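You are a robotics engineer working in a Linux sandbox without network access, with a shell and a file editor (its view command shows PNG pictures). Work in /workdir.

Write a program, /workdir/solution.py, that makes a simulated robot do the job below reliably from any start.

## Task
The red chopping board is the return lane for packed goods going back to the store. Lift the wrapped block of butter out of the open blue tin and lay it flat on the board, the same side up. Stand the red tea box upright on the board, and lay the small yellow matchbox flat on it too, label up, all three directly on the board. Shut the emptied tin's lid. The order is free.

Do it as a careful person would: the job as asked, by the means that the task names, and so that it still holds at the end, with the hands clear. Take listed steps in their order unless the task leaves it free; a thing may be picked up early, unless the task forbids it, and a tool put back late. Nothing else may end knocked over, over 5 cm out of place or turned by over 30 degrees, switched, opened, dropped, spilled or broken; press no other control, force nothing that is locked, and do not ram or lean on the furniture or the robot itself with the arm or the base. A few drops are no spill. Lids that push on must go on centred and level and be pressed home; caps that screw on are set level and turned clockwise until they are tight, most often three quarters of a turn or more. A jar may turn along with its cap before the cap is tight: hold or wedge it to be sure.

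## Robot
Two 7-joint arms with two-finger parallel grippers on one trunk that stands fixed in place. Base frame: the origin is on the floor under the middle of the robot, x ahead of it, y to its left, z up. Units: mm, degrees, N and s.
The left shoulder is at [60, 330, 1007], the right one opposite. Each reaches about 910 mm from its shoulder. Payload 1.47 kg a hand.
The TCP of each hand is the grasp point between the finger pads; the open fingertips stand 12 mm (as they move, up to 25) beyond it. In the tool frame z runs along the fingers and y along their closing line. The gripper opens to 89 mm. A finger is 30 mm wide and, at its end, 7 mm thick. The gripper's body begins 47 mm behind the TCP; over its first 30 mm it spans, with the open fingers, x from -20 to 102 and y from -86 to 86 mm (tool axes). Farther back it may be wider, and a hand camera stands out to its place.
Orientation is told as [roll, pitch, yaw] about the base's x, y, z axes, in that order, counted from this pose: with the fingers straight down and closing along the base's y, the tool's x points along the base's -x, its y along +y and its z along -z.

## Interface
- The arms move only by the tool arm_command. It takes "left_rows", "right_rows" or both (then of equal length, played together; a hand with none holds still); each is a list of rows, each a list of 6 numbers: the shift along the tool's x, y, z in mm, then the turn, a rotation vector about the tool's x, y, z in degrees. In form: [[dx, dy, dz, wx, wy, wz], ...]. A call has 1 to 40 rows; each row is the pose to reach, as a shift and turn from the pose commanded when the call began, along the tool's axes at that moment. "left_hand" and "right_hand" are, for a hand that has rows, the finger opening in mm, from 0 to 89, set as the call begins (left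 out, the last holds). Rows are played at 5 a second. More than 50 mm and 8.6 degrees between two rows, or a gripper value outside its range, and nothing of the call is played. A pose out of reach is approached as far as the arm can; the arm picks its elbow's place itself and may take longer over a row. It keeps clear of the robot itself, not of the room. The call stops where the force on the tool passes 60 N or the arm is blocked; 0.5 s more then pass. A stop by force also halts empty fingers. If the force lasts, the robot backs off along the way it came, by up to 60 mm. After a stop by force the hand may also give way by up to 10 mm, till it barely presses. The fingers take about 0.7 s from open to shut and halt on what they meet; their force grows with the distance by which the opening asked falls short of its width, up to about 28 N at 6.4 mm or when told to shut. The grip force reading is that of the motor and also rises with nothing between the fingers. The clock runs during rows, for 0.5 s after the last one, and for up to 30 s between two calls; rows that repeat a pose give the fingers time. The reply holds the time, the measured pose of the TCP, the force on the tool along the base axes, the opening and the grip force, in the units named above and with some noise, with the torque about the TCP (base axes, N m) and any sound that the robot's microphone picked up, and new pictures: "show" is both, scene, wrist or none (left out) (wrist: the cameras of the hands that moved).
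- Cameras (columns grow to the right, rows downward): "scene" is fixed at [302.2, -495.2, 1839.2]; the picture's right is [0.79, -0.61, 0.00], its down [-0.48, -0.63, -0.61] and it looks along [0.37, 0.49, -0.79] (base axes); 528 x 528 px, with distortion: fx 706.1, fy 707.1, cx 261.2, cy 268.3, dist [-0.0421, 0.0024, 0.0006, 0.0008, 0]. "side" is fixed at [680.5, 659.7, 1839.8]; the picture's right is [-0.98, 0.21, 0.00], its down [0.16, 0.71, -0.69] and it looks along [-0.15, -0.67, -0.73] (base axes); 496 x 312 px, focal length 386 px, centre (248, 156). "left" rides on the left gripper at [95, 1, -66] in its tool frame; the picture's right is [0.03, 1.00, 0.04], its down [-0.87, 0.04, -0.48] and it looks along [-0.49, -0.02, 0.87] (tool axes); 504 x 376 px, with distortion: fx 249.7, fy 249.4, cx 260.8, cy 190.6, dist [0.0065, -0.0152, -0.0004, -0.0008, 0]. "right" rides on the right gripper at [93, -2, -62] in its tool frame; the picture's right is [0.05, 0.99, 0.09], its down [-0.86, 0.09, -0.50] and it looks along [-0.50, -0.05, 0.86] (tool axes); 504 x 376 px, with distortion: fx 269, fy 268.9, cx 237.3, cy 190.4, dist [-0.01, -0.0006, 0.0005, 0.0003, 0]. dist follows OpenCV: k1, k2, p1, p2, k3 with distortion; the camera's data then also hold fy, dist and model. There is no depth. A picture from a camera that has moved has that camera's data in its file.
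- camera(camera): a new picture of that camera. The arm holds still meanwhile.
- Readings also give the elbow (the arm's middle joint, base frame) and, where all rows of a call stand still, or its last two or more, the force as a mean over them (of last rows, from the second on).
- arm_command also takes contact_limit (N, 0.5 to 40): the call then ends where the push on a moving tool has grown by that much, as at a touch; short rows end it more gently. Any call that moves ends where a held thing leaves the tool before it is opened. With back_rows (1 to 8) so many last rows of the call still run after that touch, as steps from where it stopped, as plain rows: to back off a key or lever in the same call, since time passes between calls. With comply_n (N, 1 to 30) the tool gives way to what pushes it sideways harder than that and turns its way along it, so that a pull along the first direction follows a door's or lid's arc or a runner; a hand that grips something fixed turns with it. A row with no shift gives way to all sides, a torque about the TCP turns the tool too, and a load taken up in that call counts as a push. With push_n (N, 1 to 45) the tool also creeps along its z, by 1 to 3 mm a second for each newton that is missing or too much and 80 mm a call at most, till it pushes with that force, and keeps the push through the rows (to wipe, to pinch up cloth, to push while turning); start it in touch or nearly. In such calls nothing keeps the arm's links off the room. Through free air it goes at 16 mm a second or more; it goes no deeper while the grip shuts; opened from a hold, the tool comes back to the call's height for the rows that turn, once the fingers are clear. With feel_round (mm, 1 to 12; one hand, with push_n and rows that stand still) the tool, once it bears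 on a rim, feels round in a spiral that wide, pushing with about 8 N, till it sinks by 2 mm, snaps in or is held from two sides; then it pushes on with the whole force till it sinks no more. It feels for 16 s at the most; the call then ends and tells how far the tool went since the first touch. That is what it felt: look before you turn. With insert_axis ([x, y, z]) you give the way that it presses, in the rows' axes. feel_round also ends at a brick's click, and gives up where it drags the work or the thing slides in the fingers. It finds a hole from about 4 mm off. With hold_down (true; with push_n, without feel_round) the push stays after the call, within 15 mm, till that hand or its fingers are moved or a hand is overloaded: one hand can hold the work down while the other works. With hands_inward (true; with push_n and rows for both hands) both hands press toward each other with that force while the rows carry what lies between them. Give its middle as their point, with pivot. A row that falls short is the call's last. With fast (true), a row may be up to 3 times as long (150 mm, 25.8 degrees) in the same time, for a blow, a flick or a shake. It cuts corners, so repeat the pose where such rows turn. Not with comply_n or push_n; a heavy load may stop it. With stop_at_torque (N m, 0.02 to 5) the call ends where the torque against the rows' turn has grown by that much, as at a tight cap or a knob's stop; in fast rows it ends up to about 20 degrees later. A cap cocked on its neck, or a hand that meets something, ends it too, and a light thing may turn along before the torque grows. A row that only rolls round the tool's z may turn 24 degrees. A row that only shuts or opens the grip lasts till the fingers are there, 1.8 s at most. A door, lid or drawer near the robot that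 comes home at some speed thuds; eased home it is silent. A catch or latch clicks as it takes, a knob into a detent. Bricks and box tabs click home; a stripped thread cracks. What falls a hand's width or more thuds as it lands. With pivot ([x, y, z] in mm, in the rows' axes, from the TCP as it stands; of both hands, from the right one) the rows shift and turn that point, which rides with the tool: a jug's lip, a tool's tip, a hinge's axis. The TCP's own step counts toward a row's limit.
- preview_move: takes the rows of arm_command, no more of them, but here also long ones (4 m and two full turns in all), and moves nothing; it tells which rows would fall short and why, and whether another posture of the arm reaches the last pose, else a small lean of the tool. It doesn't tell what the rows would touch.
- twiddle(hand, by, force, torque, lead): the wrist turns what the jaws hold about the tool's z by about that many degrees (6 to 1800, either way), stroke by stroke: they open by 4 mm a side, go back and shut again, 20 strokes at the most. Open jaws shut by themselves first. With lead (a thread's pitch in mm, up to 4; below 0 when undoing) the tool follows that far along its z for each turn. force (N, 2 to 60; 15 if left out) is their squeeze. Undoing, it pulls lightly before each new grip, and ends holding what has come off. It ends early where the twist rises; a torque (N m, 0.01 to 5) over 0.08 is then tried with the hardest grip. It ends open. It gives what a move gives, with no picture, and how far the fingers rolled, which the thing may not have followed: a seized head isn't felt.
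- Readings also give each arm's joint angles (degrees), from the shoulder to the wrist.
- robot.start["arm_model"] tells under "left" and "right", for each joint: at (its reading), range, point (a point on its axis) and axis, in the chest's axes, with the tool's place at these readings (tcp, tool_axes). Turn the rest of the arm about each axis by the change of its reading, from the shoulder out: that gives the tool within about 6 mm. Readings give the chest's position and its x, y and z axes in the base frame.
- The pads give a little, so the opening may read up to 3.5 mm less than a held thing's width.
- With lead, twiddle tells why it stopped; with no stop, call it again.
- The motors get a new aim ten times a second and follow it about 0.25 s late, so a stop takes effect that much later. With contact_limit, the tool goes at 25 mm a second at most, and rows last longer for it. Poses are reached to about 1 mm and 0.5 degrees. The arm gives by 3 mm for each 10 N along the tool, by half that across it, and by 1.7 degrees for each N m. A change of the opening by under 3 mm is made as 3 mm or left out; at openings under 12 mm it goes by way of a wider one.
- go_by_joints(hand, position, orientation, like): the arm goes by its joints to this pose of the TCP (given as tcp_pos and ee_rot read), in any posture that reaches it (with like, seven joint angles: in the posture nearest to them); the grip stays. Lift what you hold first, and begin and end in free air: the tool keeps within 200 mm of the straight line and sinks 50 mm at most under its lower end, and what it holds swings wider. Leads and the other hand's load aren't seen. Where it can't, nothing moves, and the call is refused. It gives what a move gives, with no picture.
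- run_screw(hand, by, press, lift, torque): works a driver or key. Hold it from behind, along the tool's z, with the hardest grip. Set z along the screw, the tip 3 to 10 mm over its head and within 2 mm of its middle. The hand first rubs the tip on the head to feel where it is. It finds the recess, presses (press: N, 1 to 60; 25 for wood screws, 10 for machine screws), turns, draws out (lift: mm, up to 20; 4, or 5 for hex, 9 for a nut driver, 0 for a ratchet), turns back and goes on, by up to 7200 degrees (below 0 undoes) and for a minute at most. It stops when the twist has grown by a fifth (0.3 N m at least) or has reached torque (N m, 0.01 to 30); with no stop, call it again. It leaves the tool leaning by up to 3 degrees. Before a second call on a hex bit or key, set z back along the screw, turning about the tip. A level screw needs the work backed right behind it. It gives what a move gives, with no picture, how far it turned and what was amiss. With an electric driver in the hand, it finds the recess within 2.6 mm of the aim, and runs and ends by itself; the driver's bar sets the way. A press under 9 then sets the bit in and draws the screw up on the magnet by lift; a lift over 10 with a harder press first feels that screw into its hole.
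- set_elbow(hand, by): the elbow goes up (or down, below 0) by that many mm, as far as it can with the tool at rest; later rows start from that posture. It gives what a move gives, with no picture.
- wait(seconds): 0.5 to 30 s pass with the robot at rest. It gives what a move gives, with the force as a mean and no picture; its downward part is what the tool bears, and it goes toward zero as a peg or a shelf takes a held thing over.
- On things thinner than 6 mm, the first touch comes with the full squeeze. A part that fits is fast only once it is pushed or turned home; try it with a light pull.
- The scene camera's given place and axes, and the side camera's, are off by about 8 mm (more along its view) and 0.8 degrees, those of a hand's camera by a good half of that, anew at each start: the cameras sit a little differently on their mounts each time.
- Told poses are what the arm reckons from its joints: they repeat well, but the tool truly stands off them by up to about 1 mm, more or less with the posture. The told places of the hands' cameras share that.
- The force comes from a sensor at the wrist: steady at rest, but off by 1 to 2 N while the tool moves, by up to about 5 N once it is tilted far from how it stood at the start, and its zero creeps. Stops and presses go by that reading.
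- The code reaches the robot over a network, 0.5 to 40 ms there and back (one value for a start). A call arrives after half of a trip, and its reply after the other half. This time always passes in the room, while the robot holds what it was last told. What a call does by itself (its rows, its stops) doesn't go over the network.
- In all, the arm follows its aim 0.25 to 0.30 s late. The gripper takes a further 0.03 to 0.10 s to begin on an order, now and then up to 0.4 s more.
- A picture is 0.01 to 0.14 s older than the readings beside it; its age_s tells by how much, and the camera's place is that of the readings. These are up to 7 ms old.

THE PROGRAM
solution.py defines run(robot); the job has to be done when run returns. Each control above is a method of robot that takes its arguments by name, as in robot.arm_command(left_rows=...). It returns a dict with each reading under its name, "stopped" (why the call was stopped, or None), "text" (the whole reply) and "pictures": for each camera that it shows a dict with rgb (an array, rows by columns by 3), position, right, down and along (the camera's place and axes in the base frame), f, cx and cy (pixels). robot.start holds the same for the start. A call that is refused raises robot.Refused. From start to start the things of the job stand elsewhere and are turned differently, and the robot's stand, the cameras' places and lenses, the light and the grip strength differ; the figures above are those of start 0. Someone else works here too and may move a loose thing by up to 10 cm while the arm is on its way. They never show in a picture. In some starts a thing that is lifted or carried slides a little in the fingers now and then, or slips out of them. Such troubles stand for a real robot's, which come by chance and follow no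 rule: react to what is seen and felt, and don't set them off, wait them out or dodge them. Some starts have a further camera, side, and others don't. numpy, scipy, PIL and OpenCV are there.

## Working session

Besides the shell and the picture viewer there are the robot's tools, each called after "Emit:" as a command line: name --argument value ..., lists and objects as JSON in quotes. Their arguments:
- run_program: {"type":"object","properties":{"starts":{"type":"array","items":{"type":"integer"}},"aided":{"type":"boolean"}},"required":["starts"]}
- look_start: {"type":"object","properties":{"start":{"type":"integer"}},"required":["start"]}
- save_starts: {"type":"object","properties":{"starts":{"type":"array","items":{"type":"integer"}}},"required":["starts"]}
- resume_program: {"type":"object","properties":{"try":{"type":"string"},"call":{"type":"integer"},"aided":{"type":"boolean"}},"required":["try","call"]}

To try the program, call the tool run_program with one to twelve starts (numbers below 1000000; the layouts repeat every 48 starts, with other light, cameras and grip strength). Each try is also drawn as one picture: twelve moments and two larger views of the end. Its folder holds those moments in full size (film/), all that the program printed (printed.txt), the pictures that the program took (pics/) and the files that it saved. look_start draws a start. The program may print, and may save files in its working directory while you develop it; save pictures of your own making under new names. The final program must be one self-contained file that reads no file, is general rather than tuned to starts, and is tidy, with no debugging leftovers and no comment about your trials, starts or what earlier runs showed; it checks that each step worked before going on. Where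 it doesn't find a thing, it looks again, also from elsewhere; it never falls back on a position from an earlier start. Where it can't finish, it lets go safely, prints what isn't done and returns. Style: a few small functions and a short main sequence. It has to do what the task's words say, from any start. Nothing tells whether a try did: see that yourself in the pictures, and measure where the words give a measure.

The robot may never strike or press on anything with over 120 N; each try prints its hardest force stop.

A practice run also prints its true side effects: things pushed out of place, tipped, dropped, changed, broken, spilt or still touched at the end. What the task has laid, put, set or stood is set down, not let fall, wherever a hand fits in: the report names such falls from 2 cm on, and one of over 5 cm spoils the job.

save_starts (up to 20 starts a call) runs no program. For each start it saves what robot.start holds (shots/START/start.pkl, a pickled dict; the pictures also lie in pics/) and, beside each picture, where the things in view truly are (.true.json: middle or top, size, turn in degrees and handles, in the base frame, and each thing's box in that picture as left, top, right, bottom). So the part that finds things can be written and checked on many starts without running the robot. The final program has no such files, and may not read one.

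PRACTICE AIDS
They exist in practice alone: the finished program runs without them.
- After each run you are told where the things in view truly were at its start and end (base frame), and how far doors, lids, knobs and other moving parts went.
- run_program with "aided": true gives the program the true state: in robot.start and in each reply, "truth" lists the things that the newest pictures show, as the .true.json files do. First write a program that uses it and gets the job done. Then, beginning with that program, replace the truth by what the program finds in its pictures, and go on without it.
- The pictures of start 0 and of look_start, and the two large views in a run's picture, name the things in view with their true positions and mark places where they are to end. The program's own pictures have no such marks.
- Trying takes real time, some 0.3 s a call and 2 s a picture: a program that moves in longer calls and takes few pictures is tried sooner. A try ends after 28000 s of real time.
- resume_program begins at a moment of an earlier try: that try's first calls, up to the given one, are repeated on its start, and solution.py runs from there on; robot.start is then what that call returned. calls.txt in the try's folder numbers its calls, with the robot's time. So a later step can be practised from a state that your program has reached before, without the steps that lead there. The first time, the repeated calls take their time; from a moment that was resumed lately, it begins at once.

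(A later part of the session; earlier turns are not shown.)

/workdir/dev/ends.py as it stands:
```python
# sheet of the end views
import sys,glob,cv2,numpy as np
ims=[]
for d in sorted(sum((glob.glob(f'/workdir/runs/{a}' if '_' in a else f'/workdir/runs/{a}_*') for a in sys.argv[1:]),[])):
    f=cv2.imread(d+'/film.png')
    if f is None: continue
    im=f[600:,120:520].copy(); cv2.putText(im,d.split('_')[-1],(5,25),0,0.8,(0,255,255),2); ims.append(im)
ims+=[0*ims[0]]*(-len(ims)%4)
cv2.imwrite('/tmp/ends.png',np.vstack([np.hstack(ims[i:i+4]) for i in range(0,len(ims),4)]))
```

Emit:
run_program --starts '[486347,928765,227107,737462,14434,301560,895945,836484,82803,809384,811239,435429]'

```text
start 486347: the program ran to its end; ended at 519 s after 235 calls; force stops 0; side effects: none; picture: runs/122_start486347/film.png
truly, at the start (base frame, mm): butter middle [717.0, -239.0, 918.0], turned -110.0 degrees; chopping board middle [818.0, 81.0, 902.0], turned 173.0 degrees; tea box middle [573.0, 65.0, 956.0], turned 86.0 degrees; matchbox middle [562.0, 355.0, 904.0], turned -165.0 degrees; pantry tin lid middle [797.0, -249.0, 1064.0], turned to 87.4 degrees (shut 0.0, open 105.0)
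truly, at the end (base frame, mm): butter middle [765.0, -16.0, 926.0], turned -6.0 degrees; chopping board middle [819.0, 81.0, 902.0], turned 173.0 degrees; tea box middle [803.0, 207.0, 968.0], turned 174.0 degrees; matchbox middle [775.0, 74.0, 916.0], turned 174.0 degrees; pantry tin lid middle [711.0, -229.0, 1001.0], turned to -0.0 degrees (shut 0.0, open 105.0); mate cup middle [683.0, 407.0, 944.0], turned -136.0 degrees; pantry tin middle [711.0, -229.0, 946.0], turned -102.0 degrees
truly, parts that move: pantry tin lid turns from 0 (shut) to 105 (open) degrees: 87.4 at the start, -0 to 105 on the way, -0 at the end; matchbox tray slides from 0 (shut) to 38 (open) mm: 0 at the start, 0 to 0 on the way, 0 at the end; gas cooker oven knob turns from 0 (shut) to 210 (open) degrees: 0 at the start, 0 to 0 on the way, 0 at the end; gas cooker small ring knob turns from 0 (shut) to 160 (open) degrees: -0 at the start, -0 to -0 on the way, -0 at the end
Done.

start 928765: the program ran to its end; ended at 379 s after 186 calls; force stops 0; side effects: none; picture: runs/122_start928765/film.png
truly, at the start (base frame, mm): butter middle [674.0, -276.0, 929.0], turned 151.0 degrees; chopping board middle [748.0, 35.0, 913.0], turned 168.0 degrees; tea box middle [513.0, -159.0, 967.0], turned -16.0 degrees; matchbox middle [531.0, 235.0, 915.0], turned -149.0 degrees; pantry tin lid middle [734.0, -252.0, 1074.0], turned to 81.3 degrees (shut 0.0, open 105.0)
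truly, at the end (base frame, mm): 
truly, parts that move: pantry tin lid turns from 0 (shut) to 105 (open) degrees: 81.3 at the start, -0 to 102.2 on the way, -0 at the end; matchbox tray slides from 0 (shut) to 38 (open) mm: 0 at the start, 0 to 0 on the way, 0 at the end; gas cooker oven knob turns from 0 (shut) to 210 (open) degrees: 0 at the start, 0 to 0 on the way, 0 at the end
Done.

start 227107: the program ran to its end; ended at 516 s after 242 calls; force stops 1, the hardest at 68 N; side effects: none; picture: runs/122_start227107/film.png
truly, at the start (base frame, mm): 
truly, at the end (base frame, mm): 
truly, parts that move: pantry tin lid turns from 0 (shut) to 105 (open) degrees: 103.7 at the start, -0 to 105 on the way, -0 at the end; matchbox tray slides from 0 (shut) to 38 (open) mm: 0 at the start, 0 to 0 on the way, 0 at the end; gas cooker oven knob turns from 0 (shut) to 210 (open) degrees: 0 at the start, 0 to 0 on the way, 0 at the end; gas cooker small ring knob turns from 0 (shut) to 160 (open) degrees: 0 at the start, 0 to 0 on the way, 0 at the end
Done.

start 737462: the program ran to its end; ended at 405 s after 196 calls; force stops 0; side effects: none; picture: runs/122_start737462/film.png
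truly, at the start (base frame, mm): butter middle [673.0, -243.0, 924.0], turned 118.0 degrees; chopping board middle [759.0, 38.0, 908.0], turned 164.0 degrees; tea box middle [549.0, 184.0, 962.0], turned -50.0 degrees; matchbox middle [756.0, 289.0, 910.0], turned -51.0 degrees; pantry tin lid middle [716.0, -269.0, 1068.0], turned to 76.4 degrees (shut 0.0, open 105.0)
truly, at the end (base frame, mm): 
truly, parts that move: pantry tin lid turns from 0 (shut) to 105 (open) degrees: 76.4 at the start, -0 to 101.5 on the way, -0 at the end; matchbox tray slides from 0 (shut) to 38 (open) mm: 0 at the start, 0 to 0 on the way, 0 at the end
Done.

start 14434: the program ran to its end; ended at 509 s after 240 calls; force stops 0; side effects: none; picture: runs/122_start14434/film.png
truly, at the start (base frame, mm): butter middle [669.0, -188.0, 924.0], turned -175.0 degrees; chopping board middle [752.0, 123.0, 908.0], turned -180.0 degrees; tea box middle [495.0, 17.0, 962.0], turned -160.0 degrees; matchbox middle [510.0, 336.0, 910.0], turned 40.0 degrees; pantry tin lid middle [743.0, -167.0, 1069.0], turned to 98.3 degrees (shut 0.0, open 105.0)
truly, at the end (base frame, mm): 
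truly, parts that move: pantry tin lid turns from 0 (shut) to 105 (open) degrees: 98.3 at the start, -0 to 102.5 on the way, -0 at the end; matchbox tray slides from 0 (shut) to 38 (open) mm: 0 at the start, 0 to 0 on the way, 0 at the end
bring_to_board: stopped in row 4 (right hand): the held thing left the tool; the commanded pose is now the measured one
Done.

start 301560: the program ran to its end; ended at 670 s after 327 calls; force stops 0; side effects: none; picture: runs/122_start301560/film.png
truly, at the start (base frame, mm): butter middle [685.0, -211.0, 927.0], turned -1.0 degrees; chopping board middle [779.0, 68.0, 911.0], turned 167.0 degrees; tea box middle [484.0, -77.0, 965.0], turned -64.0 degrees; matchbox middle [567.0, 342.0, 913.0], turned 50.0 degrees; pantry tin lid middle [740.0, -251.0, 1073.0], turned to 85.0 degrees (shut 0.0, open 105.0)
truly, at the end (base frame, mm): 
truly, parts that move: pantry tin lid turns from 0 (shut) to 105 (open) degrees: 85 at the start, -0 to 102.2 on the way, -0 at the end; matchbox tray slides from 0 (shut) to 38 (open) mm: 0 at the start, 0 to 0 on the way, 0 at the end
bring_to_board: stopped in row 5 (left hand): the held thing left the tool; the commanded pose is now the measured one
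bring_to_board: stopped in row 5 (left hand): the held thing left the tool; the commanded pose is now the measured one
bring_to_board: stopped in row 15 (left hand): the held thing left the tool; the commanded pose is now the measured one
bring_to_board: the tea box is not to be seen
Done.

start 895945: the program ran to its end; ended at 460 s after 232 calls; force stops 0; side effects: none; picture: runs/122_start895945/film.png
truly, at the start (base frame, mm): butter middle [706.0, -290.0, 923.0], turned 117.0 degrees; chopping board middle [788.0, -11.0, 907.0], turned 163.0 degrees; tea box middle [587.0, 175.0, 961.0], turned -88.0 degrees; matchbox middle [728.0, 238.0, 909.0], turned -178.0 degrees; pantry tin lid middle [784.0, -318.0, 1066.0], turned to 104.3 degrees (shut 0.0, open 105.0)
truly, at the end (base frame, mm): 
truly, parts that move: pantry tin lid turns from 0 (shut) to 105 (open) degrees: 104.3 at the start, -0 to 104.5 on the way, -0 at the end; gas cooker oven knob turns from 0 (shut) to 210 (open) degrees: 0 at the start, 0 to 0 on the way, 0 at the end; matchbox tray slides from 0 (shut) to 38 (open) mm: 0 at the start, 0 to 0 on the way, 0 at the end
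bring_to_board: stopped in row 5 (left hand): the held thing left the tool; the commanded pose is now the measured one
Done.

start 836484: the program ran to its end; ended at 491 s after 238 calls; force stops 0; side effects: none; picture: runs/122_start836484/film.png
truly, at the start (base frame, mm): butter middle [671.0, -278.0, 928.0], turned -111.0 degrees; chopping board middle [797.0, 29.0, 912.0], turned 166.0 degrees; tea box middle [530.0, -77.0, 966.0], turned 48.0 degrees; matchbox middle [597.0, 153.0, 914.0], turned -142.0 degrees; pantry tin lid middle [747.0, -255.0, 1073.0], turned to 94.3 degrees (shut 0.0, open 105.0)
truly, at the end (base frame, mm): butter middle [790.0, -64.0, 936.0], turned 31.0 degrees; chopping board middle [798.0, 29.0, 912.0], turned 166.0 degrees; tea box middle [798.0, 150.0, 978.0], turned -14.0 degrees; matchbox middle [753.0, 38.0, 926.0], turned -149.0 degrees; pantry tin lid middle [662.0, -272.0, 1011.0], turned to -0.0 degrees (shut 0.0, open 105.0); mate cup middle [663.0, 345.0, 954.0], turned -152.0 degrees; pantry tin middle [662.0, -271.0, 956.0], turned -79.0 degrees; kettle lid middle [692.0, 583.0, 1056.0], turned 169.0 degrees; highball middle [796.0, -356.0, 1439.0], turned -105.0 degrees; stove kettle middle [701.0, 608.0, 1026.0], turned -111.0 degrees
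truly, parts that move: pantry tin lid turns from 0 (shut) to 105 (open) degrees: 94.3 at the start, -0 to 102 on the way, -0 at the end; matchbox tray slides from 0 (shut) to 38 (open) mm: 0 at the start, 0 to 0 on the way, 0 at the end; gas cooker oven knob turns from 0 (shut) to 210 (open) degrees: 0 at the start, 0 to 0 on the way, 0 at the end
bring_to_board: the fingers did not get round the tea box
Done.

start 82803: the program ran to its end; ended at 410 s after 194 calls; force stops 0; side effects: none; picture: runs/122_start82803/film.png
truly, at the start (base frame, mm): butter middle [682.0, -317.0, 917.0], turned -117.0 degrees; chopping board middle [768.0, -11.0, 901.0], turned -178.0 degrees; tea box middle [539.0, -27.0, 955.0], turned 95.0 degrees; matchbox middle [587.0, 218.0, 903.0], turned 4.0 degrees; pantry tin lid middle [743.0, -305.0, 1062.0], turned to 79.6 degrees (shut 0.0, open 105.0)
truly, at the end (base frame, mm): 
truly, parts that move: pantry tin lid turns from 0 (shut) to 105 (open) degrees: 79.6 at the start, -0 to 102 on the way, -0 at the end; matchbox tray slides from 0 (shut) to 38 (open) mm: 0 at the start, 0 to 0 on the way, 0 at the end; gas cooker oven knob turns from 0 (shut) to 210 (open) degrees: -0 at the start, -0 to -0 on the way, -0 at the end; gas cooker small ring knob turns from 0 (shut) to 160 (open) degrees: -0 at the start, -0 to -0 on the way, -0 at the end
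Done.

start 809384: the program ran to its end; ended at 498 s after 234 calls; force stops 0; side effects: none; picture: runs/122_start809384/film.png
truly, at the start (base frame, mm): butter middle [686.0, -170.0, 922.0], turned 180.0 degrees; chopping board middle [769.0, 143.0, 906.0], turned 179.0 degrees; tea box middle [511.0, 36.0, 960.0], turned -139.0 degrees; matchbox middle [568.0, 223.0, 908.0], turned -102.0 degrees; pantry tin lid middle [752.0, -161.0, 1067.0], turned to 81.3 degrees (shut 0.0, open 105.0); matchbox tray middle [568.0, 223.0, 905.0], slid to 0.0 (shut 0.0, open 38.0)
truly, at the end (base frame, mm): 
truly, parts that move: pantry tin lid turns from 0 (shut) to 105 (open) degrees: 81.3 at the start, -0 to 102.6 on the way, -0 at the end; matchbox tray slides from 0 (shut) to 38 (open) mm: 0 at the start, 0 to 0 on the way, 0 at the end
bring_to_board: the tea box is not to be seen
Done.

start 811239: the program ran to its end; ended at 516 s after 252 calls; force stops 0; side effects: none; picture: runs/122_start811239/film.png
truly, at the start (base frame, mm): butter middle [699.0, -83.0, 918.0], turned 3.0 degrees; chopping board middle [718.0, 197.0, 902.0], turned -165.0 degrees; tea box middle [499.0, 34.0, 956.0], turned -86.0 degrees; matchbox middle [476.0, 372.0, 904.0], turned 13.0 degrees; pantry tin lid middle [751.0, -99.0, 1062.0], turned to 77.4 degrees (shut 0.0, open 105.0)
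truly, at the end (base frame, mm): butter middle [703.0, 88.0, 926.0], turned -15.0 degrees; chopping board middle [718.0, 197.0, 902.0], turned -165.0 degrees; tea box middle [657.0, 304.0, 968.0], turned 15.0 degrees; matchbox middle [675.0, 183.0, 916.0], turned -16.0 degrees; pantry tin lid middle [695.0, -105.0, 1000.0], turned to -0.0 degrees (shut 0.0, open 105.0); mate cup middle [543.0, 509.0, 943.0], turned 167.0 degrees; coffee cup middle [770.0, 360.0, 1391.0], turned -143.0 degrees; kettle lid middle [499.0, 719.0, 1046.0], turned -153.0 degrees; matchbox tray middle [675.0, 183.0, 913.0], slid to 0.0 (shut 0.0, open 38.0)
truly, parts that move: pantry tin lid turns from 0 (shut) to 105 (open) degrees: 77.4 at the start, -0 to 101.2 on the way, -0 at the end; matchbox tray slides from 0 (shut) to 38 (open) mm: 0 at the start, 0 to 0 on the way, 0 at the end; gas cooker oven knob turns from 0 (shut) to 210 (open) degrees: -0 at the start, -0 to -0 on the way, -0 at the end; gas cooker small ring knob turns from 0 (shut) to 160 (open) degrees: -0 at the start, -0 to -0 on the way, -0 at the end
bring_to_board: stopped in row 22 (left hand): the held thing left the tool; the commanded pose is now the measured one
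Done.

start 435429: the program ran to its end; ended at 396 s after 189 calls; force stops 0; side effects: none; picture: runs/122_start435429/film.png
truly, at the start (base frame, mm): butter middle [671.0, -153.0, 925.0], turned 151.0 degrees; chopping board middle [731.0, 184.0, 909.0], turned 168.0 degrees; tea box middle [506.0, -167.0, 963.0], turned 105.0 degrees; matchbox middle [548.0, 399.0, 911.0], turned 177.0 degrees; pantry tin lid middle [748.0, -141.0, 1070.0], turned to 99.5 degrees (shut 0.0, open 105.0); pantry tin middle [670.0, -141.0, 953.0], turned -90.0 degrees
truly, at the end (base frame, mm): 
truly, parts that move: pantry tin lid turns from 0 (shut) to 105 (open) degrees: 99.5 at the start, -0 to 102.5 on the way, -0 at the end; matchbox tray slides from 0 (shut) to 38 (open) mm: 0 at the start, 0 to 0 on the way, 0 at the end
Done.
```

```bash
cd /workdir; python dev/ends.py 122; cmp solution.py dev/final3.py && echo same
```

```text
same
```

View /tmp/ends.png

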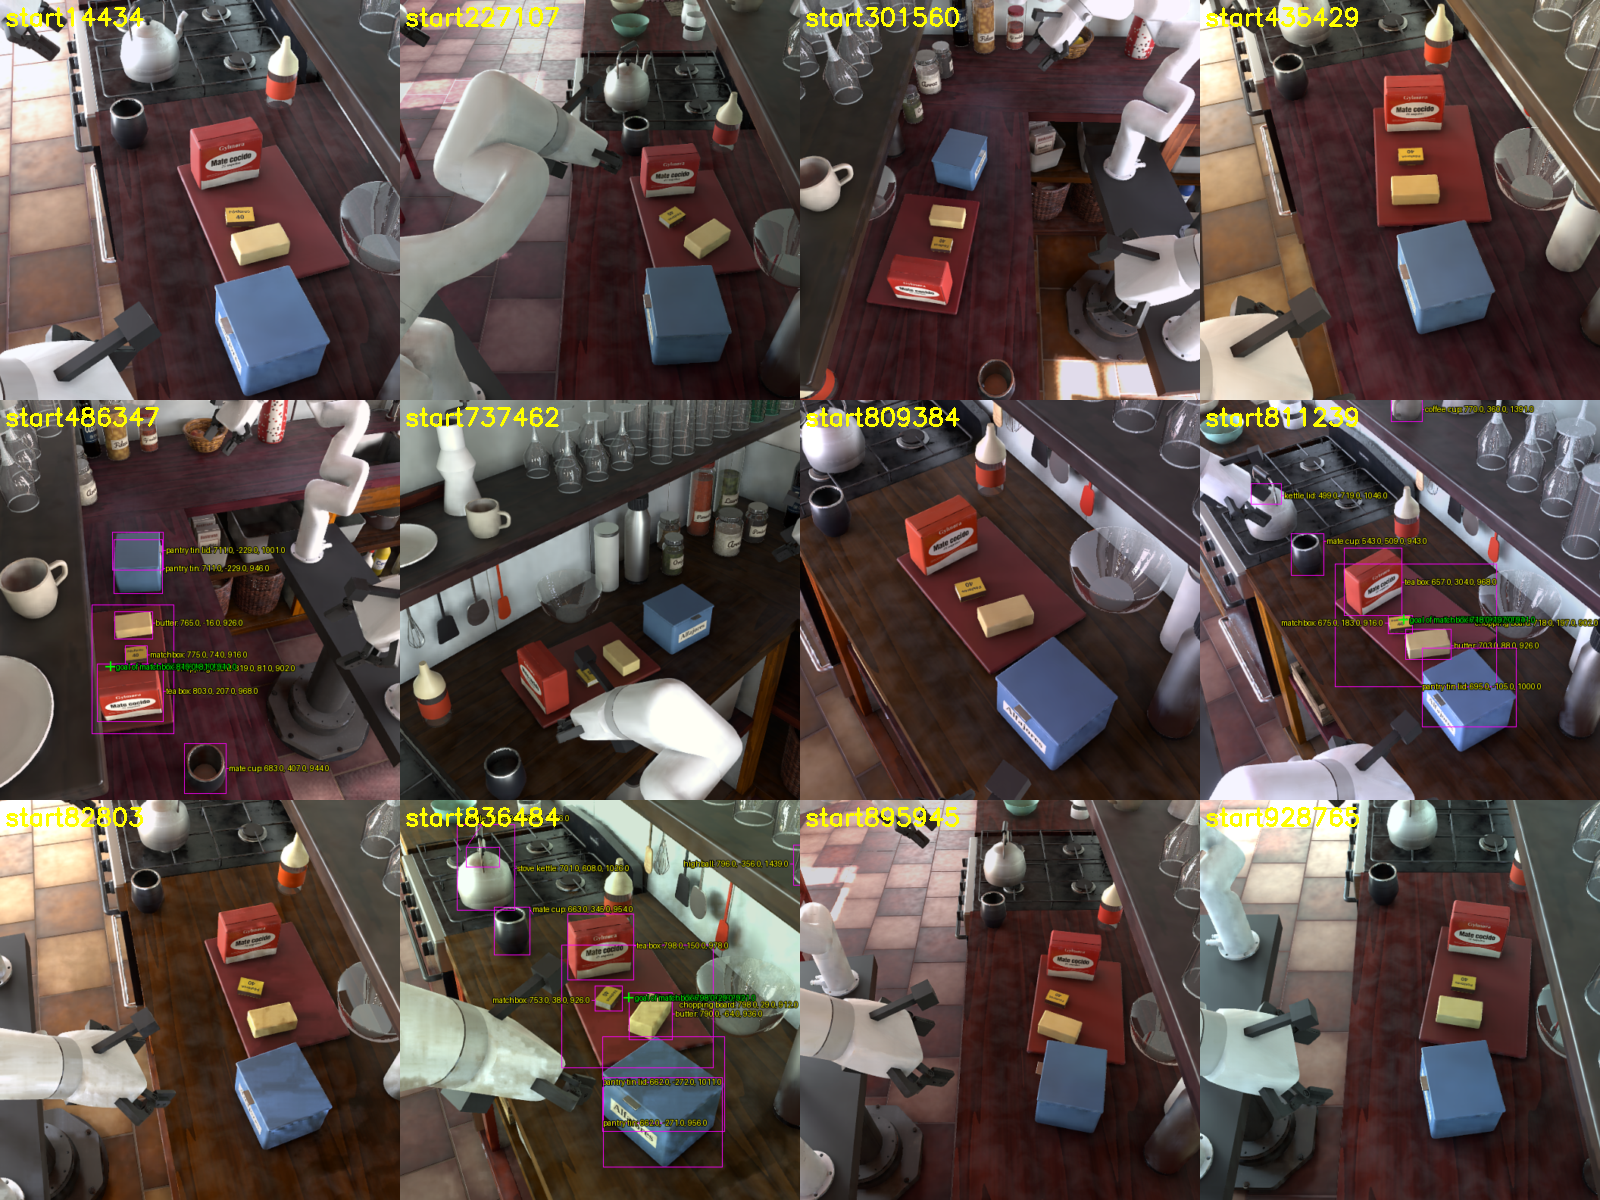

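```bash
cd /workdir; cmp solution.py dev/final3.py && echo same
```

```text
same
```

Emit:
run_program --starts '[353425,941152,913005,650270,383716,202181,899007,258394,534096,647845,230926,302920]'

```text
start 353425: the program ran to its end; ended at 540 s after 235 calls; force stops 0; side effects: none; picture: runs/123_start353425/film.png
truly, at the start (base frame, mm): butter middle [641.0, 362.0, 920.0], turned -125.0 degrees; chopping board middle [440.0, 660.0, 904.0], turned -143.0 degrees; tea box middle [483.0, 286.0, 958.0], turned -167.0 degrees; matchbox middle [234.0, 808.0, 906.0], turned -82.0 degrees; pantry tin lid middle [678.0, 441.0, 1063.0], turned to 103.7 degrees (shut 0.0, open 105.0)
truly, at the end (base frame, mm): 
truly, parts that move: pantry tin lid turns from 0 (shut) to 105 (open) degrees: 103.7 at the start, -0 to 105 on the way, -0 at the end; matchbox tray slides from 0 (shut) to 38 (open) mm: 0 at the start, 0 to 0 on the way, 0 at the end; gas cooker oven knob turns from 0 (shut) to 210 (open) degrees: 0 at the start, 0 to 0 on the way, 0 at the end
Done.

start 941152: the program ran to its end; ended at 467 s after 222 calls; force stops 0; side effects: none; picture: runs/123_start941152/film.png
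truly, at the start (base frame, mm): butter middle [725.0, -187.0, 920.0], turned -29.0 degrees; chopping board middle [774.0, 144.0, 904.0], turned -178.0 degrees; tea box middle [528.0, -131.0, 958.0], turned -94.0 degrees; matchbox middle [482.0, 338.0, 906.0], turned -144.0 degrees; pantry tin lid middle [788.0, -173.0, 1065.0], turned to 81.9 degrees (shut 0.0, open 105.0); matchbox tray middle [482.0, 338.0, 904.0], slid to 0.0 (shut 0.0, open 38.0)
truly, at the end (base frame, mm): butter middle [757.0, 35.0, 928.0], turned -12.0 degrees; chopping board middle [774.0, 144.0, 904.0], turned -178.0 degrees; tea box middle [744.0, 259.0, 970.0], turned 3.0 degrees; matchbox middle [738.0, 123.0, 918.0], turned 168.0 degrees; pantry tin lid middle [718.0, -172.0, 1003.0], turned to -0.0 degrees (shut 0.0, open 105.0); mate cup middle [490.0, 463.0, 946.0], turned 143.0 degrees; coffee cup middle [803.0, 303.0, 1393.0], turned -144.0 degrees; kettle lid middle [546.0, 694.0, 1048.0], turned -174.0 degrees
truly, parts that move: pantry tin lid turns from 0 (shut) to 105 (open) degrees: 81.9 at the start, -0 to 102.7 on the way, -0 at the end; matchbox tray slides from 0 (shut) to 38 (open) mm: 0 at the start, 0 to 0 on the way, 0 at the end; gas cooker oven knob turns from 0 (shut) to 210 (open) degrees: 0 at the start, 0 to 0 on the way, 0 at the end; gas cooker small ring knob turns from 0 (shut) to 160 (open) degrees: 0 at the start, 0 to 0 on the way, 0 at the end
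bring_to_board: stopped in row 19 (left hand): the held thing left the tool; the commanded pose is now the measured one
Done.

start 913005: the program ran to its end; ended at 514 s after 235 calls; force stops 0; side effects: none; picture: runs/123_start913005/film.png
truly, at the start (base frame, mm): butter middle [728.0, -204.0, 919.0], turned -97.0 degrees; chopping board middle [791.0, 97.0, 903.0], turned 176.0 degrees; tea box middle [567.0, 149.0, 957.0], turned 8.0 degrees; matchbox middle [686.0, 350.0, 905.0], turned 109.0 degrees; pantry tin lid middle [807.0, -173.0, 1065.0], turned to 91.9 degrees (shut 0.0, open 105.0)
truly, at the end (base frame, mm): butter middle [761.0, -5.0, 927.0], turned -19.0 degrees; chopping board middle [792.0, 96.0, 903.0], turned 176.0 degrees; tea box middle [780.0, 220.0, 969.0], turned -4.0 degrees; matchbox middle [754.0, 101.0, 917.0], turned -20.0 degrees; pantry tin lid middle [739.0, -195.0, 1002.0], turned to -0.0 degrees (shut 0.0, open 105.0); mate cup middle [619.0, 439.0, 945.0], turned -157.0 degrees; kettle lid middle [604.0, 696.0, 1047.0], turned -153.0 degrees
truly, parts that move: pantry tin lid turns from 0 (shut) to 105 (open) degrees: 91.9 at the start, -0 to 102 on the way, -0 at the end; matchbox tray slides from 0 (shut) to 38 (open) mm: 0 at the start, 0 to 0 on the way, 0 at the end; gas cooker oven knob turns from 0 (shut) to 210 (open) degrees: -0 at the start, -0 to -0 on the way, -0 at the end; gas cooker small ring knob turns from 0 (shut) to 160 (open) degrees: 0 at the start, 0 to 0 on the way, 0 at the end
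Done.

start 650270: the program ran to its end; ended at 480 s after 222 calls; force stops 0; side effects: none; picture: runs/123_start650270/film.png
truly, at the start (base frame, mm): butter middle [485.0, -540.0, 927.0], turned -107.0 degrees; chopping board middle [718.0, -356.0, 911.0], turned 130.0 degrees; tea box middle [551.0, -208.0, 965.0], turned -119.0 degrees; matchbox middle [610.0, -108.0, 913.0], turned 66.0 degrees; pantry tin lid middle [523.0, -593.0, 1073.0], turned to 93.0 degrees (shut 0.0, open 105.0)
truly, at the end (base frame, mm): 
truly, parts that move: pantry tin lid turns from 0 (shut) to 105 (open) degrees: 93 at the start, -0 to 105 on the way, -0 at the end; matchbox tray slides from 0 (shut) to 38 (open) mm: 0 at the start, 0 to 0 on the way, 0 at the end; gas cooker oven knob turns from 0 (shut) to 210 (open) degrees: -0 at the start, -0 to -0 on the way, -0 at the end
Done.

start 383716: the program ran to its end; ended at 400 s after 188 calls; force stops 0; side effects: none; picture: runs/123_start383716/film.png
truly, at the start (base frame, mm): butter middle [760.0, -139.0, 927.0], turned 44.0 degrees; chopping board middle [777.0, 186.0, 911.0], turned -175.0 degrees; tea box middle [595.0, -167.0, 965.0], turned 76.0 degrees; matchbox middle [519.0, 172.0, 913.0], turned 54.0 degrees; pantry tin lid middle [821.0, -131.0, 1072.0], turned to 88.6 degrees (shut 0.0, open 105.0); matchbox tray middle [519.0, 172.0, 910.0], slid to 0.0 (shut 0.0, open 38.0)
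truly, at the end (base frame, mm): butter middle [764.0, 76.0, 935.0], turned 170.0 degrees; chopping board middle [777.0, 185.0, 911.0], turned -175.0 degrees; tea box middle [746.0, 301.0, 977.0], turned -175.0 degrees; matchbox middle [741.0, 165.0, 925.0], turned -10.0 degrees; pantry tin lid middle [743.0, -132.0, 1009.0], turned to -0.0 degrees (shut 0.0, open 105.0); mate cup middle [537.0, 468.0, 952.0], turned 129.0 degrees; coffee cup middle [829.0, 332.0, 1400.0], turned -146.0 degrees
truly, parts that move: pantry tin lid turns from 0 (shut) to 105 (open) degrees: 88.6 at the start, -0 to 102.1 on the way, -0 at the end; matchbox tray slides from 0 (shut) to 38 (open) mm: 0 at the start, 0 to 0 on the way, 0 at the end
Done.

start 202181: the program ran to its end; ended at 500 s after 228 calls; force stops 0; side effects: none; picture: runs/123_start202181/film.png
truly, at the start (base frame, mm): butter middle [664.0, -237.0, 914.0], turned 175.0 degrees; chopping board middle [730.0, 104.0, 898.0], turned 176.0 degrees; tea box middle [495.0, -176.0, 952.0], turned -80.0 degrees; matchbox middle [528.0, 365.0, 900.0], turned -7.0 degrees; pantry tin lid middle [712.0, -222.0, 1058.0], turned to 78.1 degrees (shut 0.0, open 105.0); pantry tin middle [658.0, -224.0, 942.0], turned -88.0 degrees
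truly, at the end (base frame, mm): 
truly, parts that move: pantry tin lid turns from 0 (shut) to 105 (open) degrees: 78.1 at the start, -0 to 105 on the way, -0 at the end; matchbox tray slides from 0 (shut) to 38 (open) mm: 0 at the start, 0 to 0 on the way, 0 at the end
bring_to_board: the fingers did not get round the tea box
Done.

start 899007: the program ran to its end; ended at 668 s after 309 calls; force stops 0; side effects: none; picture: runs/123_start899007/film.png
truly, at the start (base frame, mm): butter middle [667.0, -212.0, 919.0], turned 175.0 degrees; chopping board middle [735.0, 119.0, 903.0], turned 174.0 degrees; tea box middle [480.0, -19.0, 957.0], turned -180.0 degrees; matchbox middle [543.0, 235.0, 905.0], turned -54.0 degrees; pantry tin lid middle [732.0, -194.0, 1065.0], turned to 91.8 degrees (shut 0.0, open 105.0)
truly, at the end (base frame, mm): 
truly, parts that move: pantry tin lid turns from 0 (shut) to 105 (open) degrees: 91.8 at the start, -0 to 105 on the way, -0 at the end; matchbox tray slides from 0 (shut) to 38 (open) mm: 0 at the start, 0 to 0 on the way, 0 at the end
bring_to_board: stopped in row 6 (right hand): the held thing left the tool; the commanded pose is now the measured one
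bring_to_board: stopped in row 10 (left hand): the held thing left the tool; the commanded pose is now the measured one
Done.

start 258394: the program ran to its end; ended at 487 s after 223 calls; force stops 0; side effects: none; picture: runs/123_start258394/film.png
truly, at the start (base frame, mm): butter middle [698.0, -264.0, 928.0], turned 166.0 degrees; chopping board middle [774.0, 4.0, 912.0], turned 170.0 degrees; tea box middle [544.0, 78.0, 966.0], turned -165.0 degrees; matchbox middle [553.0, 208.0, 914.0], turned 144.0 degrees; pantry tin lid middle [776.0, -289.0, 1072.0], turned to 100.2 degrees (shut 0.0, open 105.0); matchbox tray middle [553.0, 208.0, 911.0], slid to 0.0 (shut 0.0, open 38.0)
truly, at the end (base frame, mm): 
truly, parts that move: pantry tin lid turns from 0 (shut) to 105 (open) degrees: 100.2 at the start, -0 to 103.2 on the way, -0 at the end; matchbox tray slides from 0 (shut) to 38 (open) mm: 0 at the start, 0 to 0 on the way, 0 at the end; gas cooker oven knob turns from 0 (shut) to 210 (open) degrees: 0 at the start, 0 to 0 on the way, 0 at the end
Done.

start 534096: the program ran to its end; ended at 639 s after 305 calls; force stops 0; side effects: none; picture: runs/123_start534096/film.png
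truly, at the start (base frame, mm): butter middle [696.0, -201.0, 924.0], turned 56.0 degrees; chopping board middle [757.0, 155.0, 908.0], turned 172.0 degrees; tea box middle [519.0, -134.0, 962.0], turned 106.0 degrees; matchbox middle [497.0, 220.0, 910.0], turned -96.0 degrees; pantry tin lid middle [763.0, -198.0, 1069.0], turned to 88.6 degrees (shut 0.0, open 105.0); matchbox tray middle [497.0, 220.0, 907.0], slid to 0.0 (shut 0.0, open 38.0)
truly, at the end (base frame, mm): 
truly, parts that move: pantry tin lid turns from 0 (shut) to 105 (open) degrees: 88.6 at the start, -0 to 102.9 on the way, -0 at the end; matchbox tray slides from 0 (shut) to 38 (open) mm: 0 at the start, 0 to 0 on the way, 0 at the end
bring_to_board: stopped in row 2 (left hand): the held thing left the tool; the commanded pose is now the measured one
bring_to_board: stopped in row 5 (right hand): the held thing left the tool; the commanded pose is now the measured one
Done.

start 647845: the program ran to its end; ended at 549 s after 243 calls; force stops 0; side effects: none; picture: runs/123_start647845/film.png
truly, at the start (base frame, mm): butter middle [704.0, -248.0, 920.0], turned -95.0 degrees; chopping board middle [733.0, 72.0, 904.0], turned -169.0 degrees; tea box middle [520.0, -220.0, 958.0], turned 85.0 degrees; matchbox middle [625.0, 307.0, 906.0], turned -151.0 degrees; pantry tin lid middle [771.0, -270.0, 1064.0], turned to 102.6 degrees (shut 0.0, open 105.0)
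truly, at the end (base frame, mm): 
truly, parts that move: pantry tin lid turns from 0 (shut) to 105 (open) degrees: 102.6 at the start, -0 to 105 on the way, -0 at the end; matchbox tray slides from 0 (shut) to 38 (open) mm: 0 at the start, 0 to 0 on the way, 0 at the end; gas cooker oven knob turns from 0 (shut) to 210 (open) degrees: 0 at the start, 0 to 0 on the way, 0 at the end; gas cooker small ring knob turns from 0 (shut) to 160 (open) degrees: -0 at the start, -0 to -0 on the way, -0 at the end
Done.

start 230926: the program ran to its end; ended at 522 s after 247 calls; force stops 0; side effects: none; picture: runs/123_start230926/film.png
truly, at the start (base frame, mm): butter middle [671.0, -123.0, 927.0], turned 131.0 degrees; chopping board middle [717.0, 219.0, 911.0], turned -170.0 degrees; tea box middle [537.0, -52.0, 965.0], turned -96.0 degrees; matchbox middle [515.0, 399.0, 913.0], turned 40.0 degrees; pantry tin lid middle [743.0, -104.0, 1073.0], turned to 90.9 degrees (shut 0.0, open 105.0); matchbox tray middle [515.0, 399.0, 911.0], slid to 0.0 (shut 0.0, open 38.0)
truly, at the end (base frame, mm): 
truly, parts that move: pantry tin lid turns from 0 (shut) to 105 (open) degrees: 90.9 at the start, -0 to 102.2 on the way, -0 at the end; matchbox tray slides from 0 (shut) to 38 (open) mm: 0 at the start, 0 to 0 on the way, 0 at the end
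bring_to_board: the fingers did not get round the tea box
Done.

start 302920: the program ran to its end; ended at 694 s after 325 calls; force stops 0; side effects: none; picture: runs/123_start302920/film.png
truly, at the start (base frame, mm): butter middle [781.0, -304.0, 930.0], turned 9.0 degrees; chopping board middle [789.0, 21.0, 914.0], turned -169.0 degrees; tea box middle [595.0, -183.0, 968.0], turned 90.0 degrees; matchbox middle [529.0, 254.0, 916.0], turned -104.0 degrees; pantry tin lid middle [832.0, -278.0, 1075.0], turned to 85.0 degrees (shut 0.0, open 105.0); matchbox tray middle [529.0, 254.0, 913.0], slid to 0.0 (shut 0.0, open 38.0)
truly, at the end (base frame, mm): butter middle [784.0, -84.0, 938.0], turned -154.0 degrees; chopping board middle [789.0, 21.0, 914.0], turned -169.0 degrees; tea box middle [737.0, 133.0, 980.0], turned -169.0 degrees; matchbox middle [750.0, -4.0, 928.0], turned -154.0 degrees; pantry tin lid middle [754.0, -289.0, 1012.0], turned to -0.0 degrees (shut 0.0, open 105.0); mate cup middle [553.0, 351.0, 955.0], turned 154.0 degrees; kettle lid middle [622.0, 621.0, 1058.0], turned -152.0 degrees; stove kettle middle [614.0, 646.0, 1027.0], turned -72.0 degrees; gas cooker oven knob middle [427.0, 493.0, 842.0], turned to 0.0 degrees (shut 0.0, open 210.0); pantry tin middle [755.0, -289.0, 958.0], turned -82.0 degrees
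truly, parts that move: pantry tin lid turns from 0 (shut) to 105 (open) degrees: 85 at the start, -0 to 102.3 on the way, -0 at the end; matchbox tray slides from 0 (shut) to 38 (open) mm: 0 at the start, 0 to 0 on the way, 0 at the end; gas cooker oven knob turns from 0 (shut) to 210 (open) degrees: 0 at the start, 0 to 0 on the way, 0 at the end; gas cooker small ring knob turns from 0 (shut) to 160 (open) degrees: 0 at the start, 0 to 0 on the way, 0 at the end
bring_to_board: stopped in row 5 (left hand): the held thing left the tool; the commanded pose is now the measured one
bring_to_board: stopped in row 5 (right hand): the held thing left the tool; the commanded pose is now the measured one
bring_to_board: stopped in row 5 (right hand): the held thing left the tool; the commanded pose is now the measured one
Done.
```

```bash
cd /workdir; python dev/ends.py 123; cmp solution.py dev/final3.py && cmp solution.py runs/123_start302920/solution.py && echo same; echo "runs with slips: $(grep -l 'left the tool' runs/12[23]_*/printed.txt | wc -l), slips: $(cat runs/12[23]_*/printed.txt | grep -c 'left the tool')"; cat runs/12[23]_*/printed.txt | grep -v 'left the tool' | sort | uniq -c; grep -n "#" solution.py | cut -c1-150 | grep -i "start\|trial\|run\b\|debug"
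```

```text
same
runs with slips: 8, slips: 14
     24 Done.
      3 bring_to_board: the fingers did not get round the tea box
      2 bring_to_board: the tea box is not to be seen
```

View /tmp/ends.png

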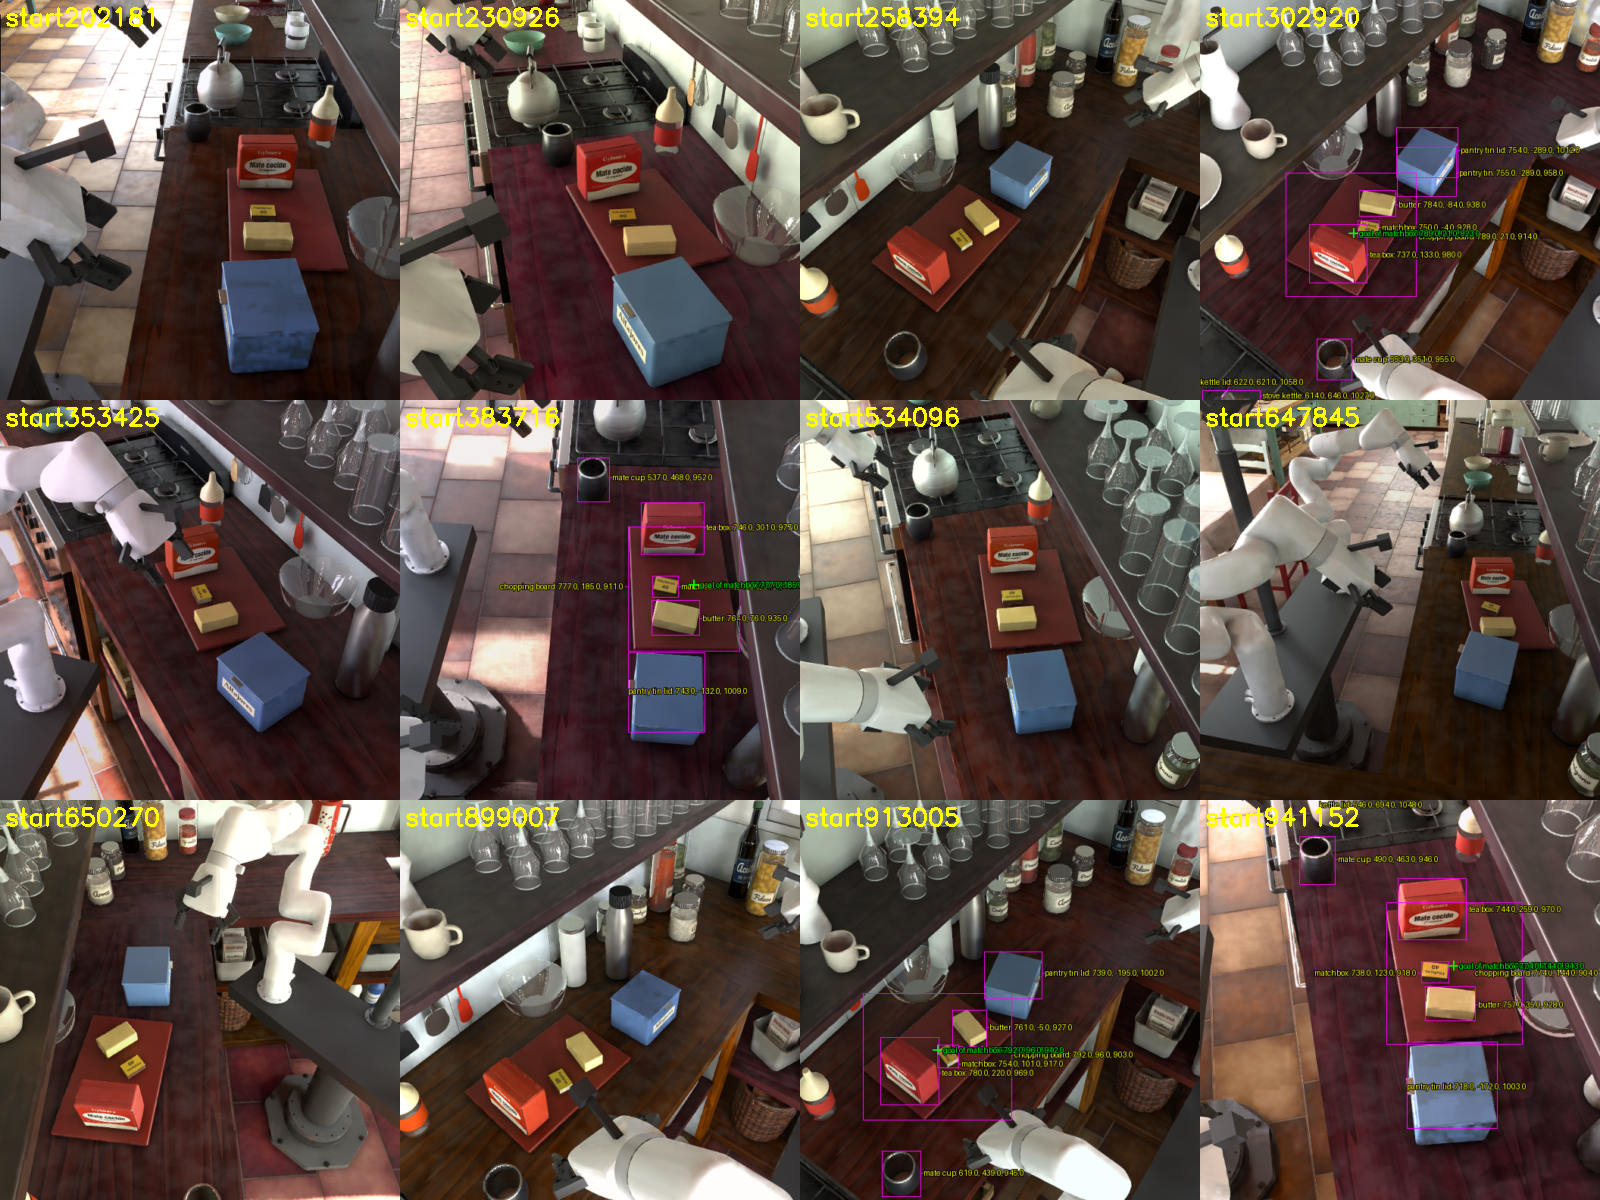

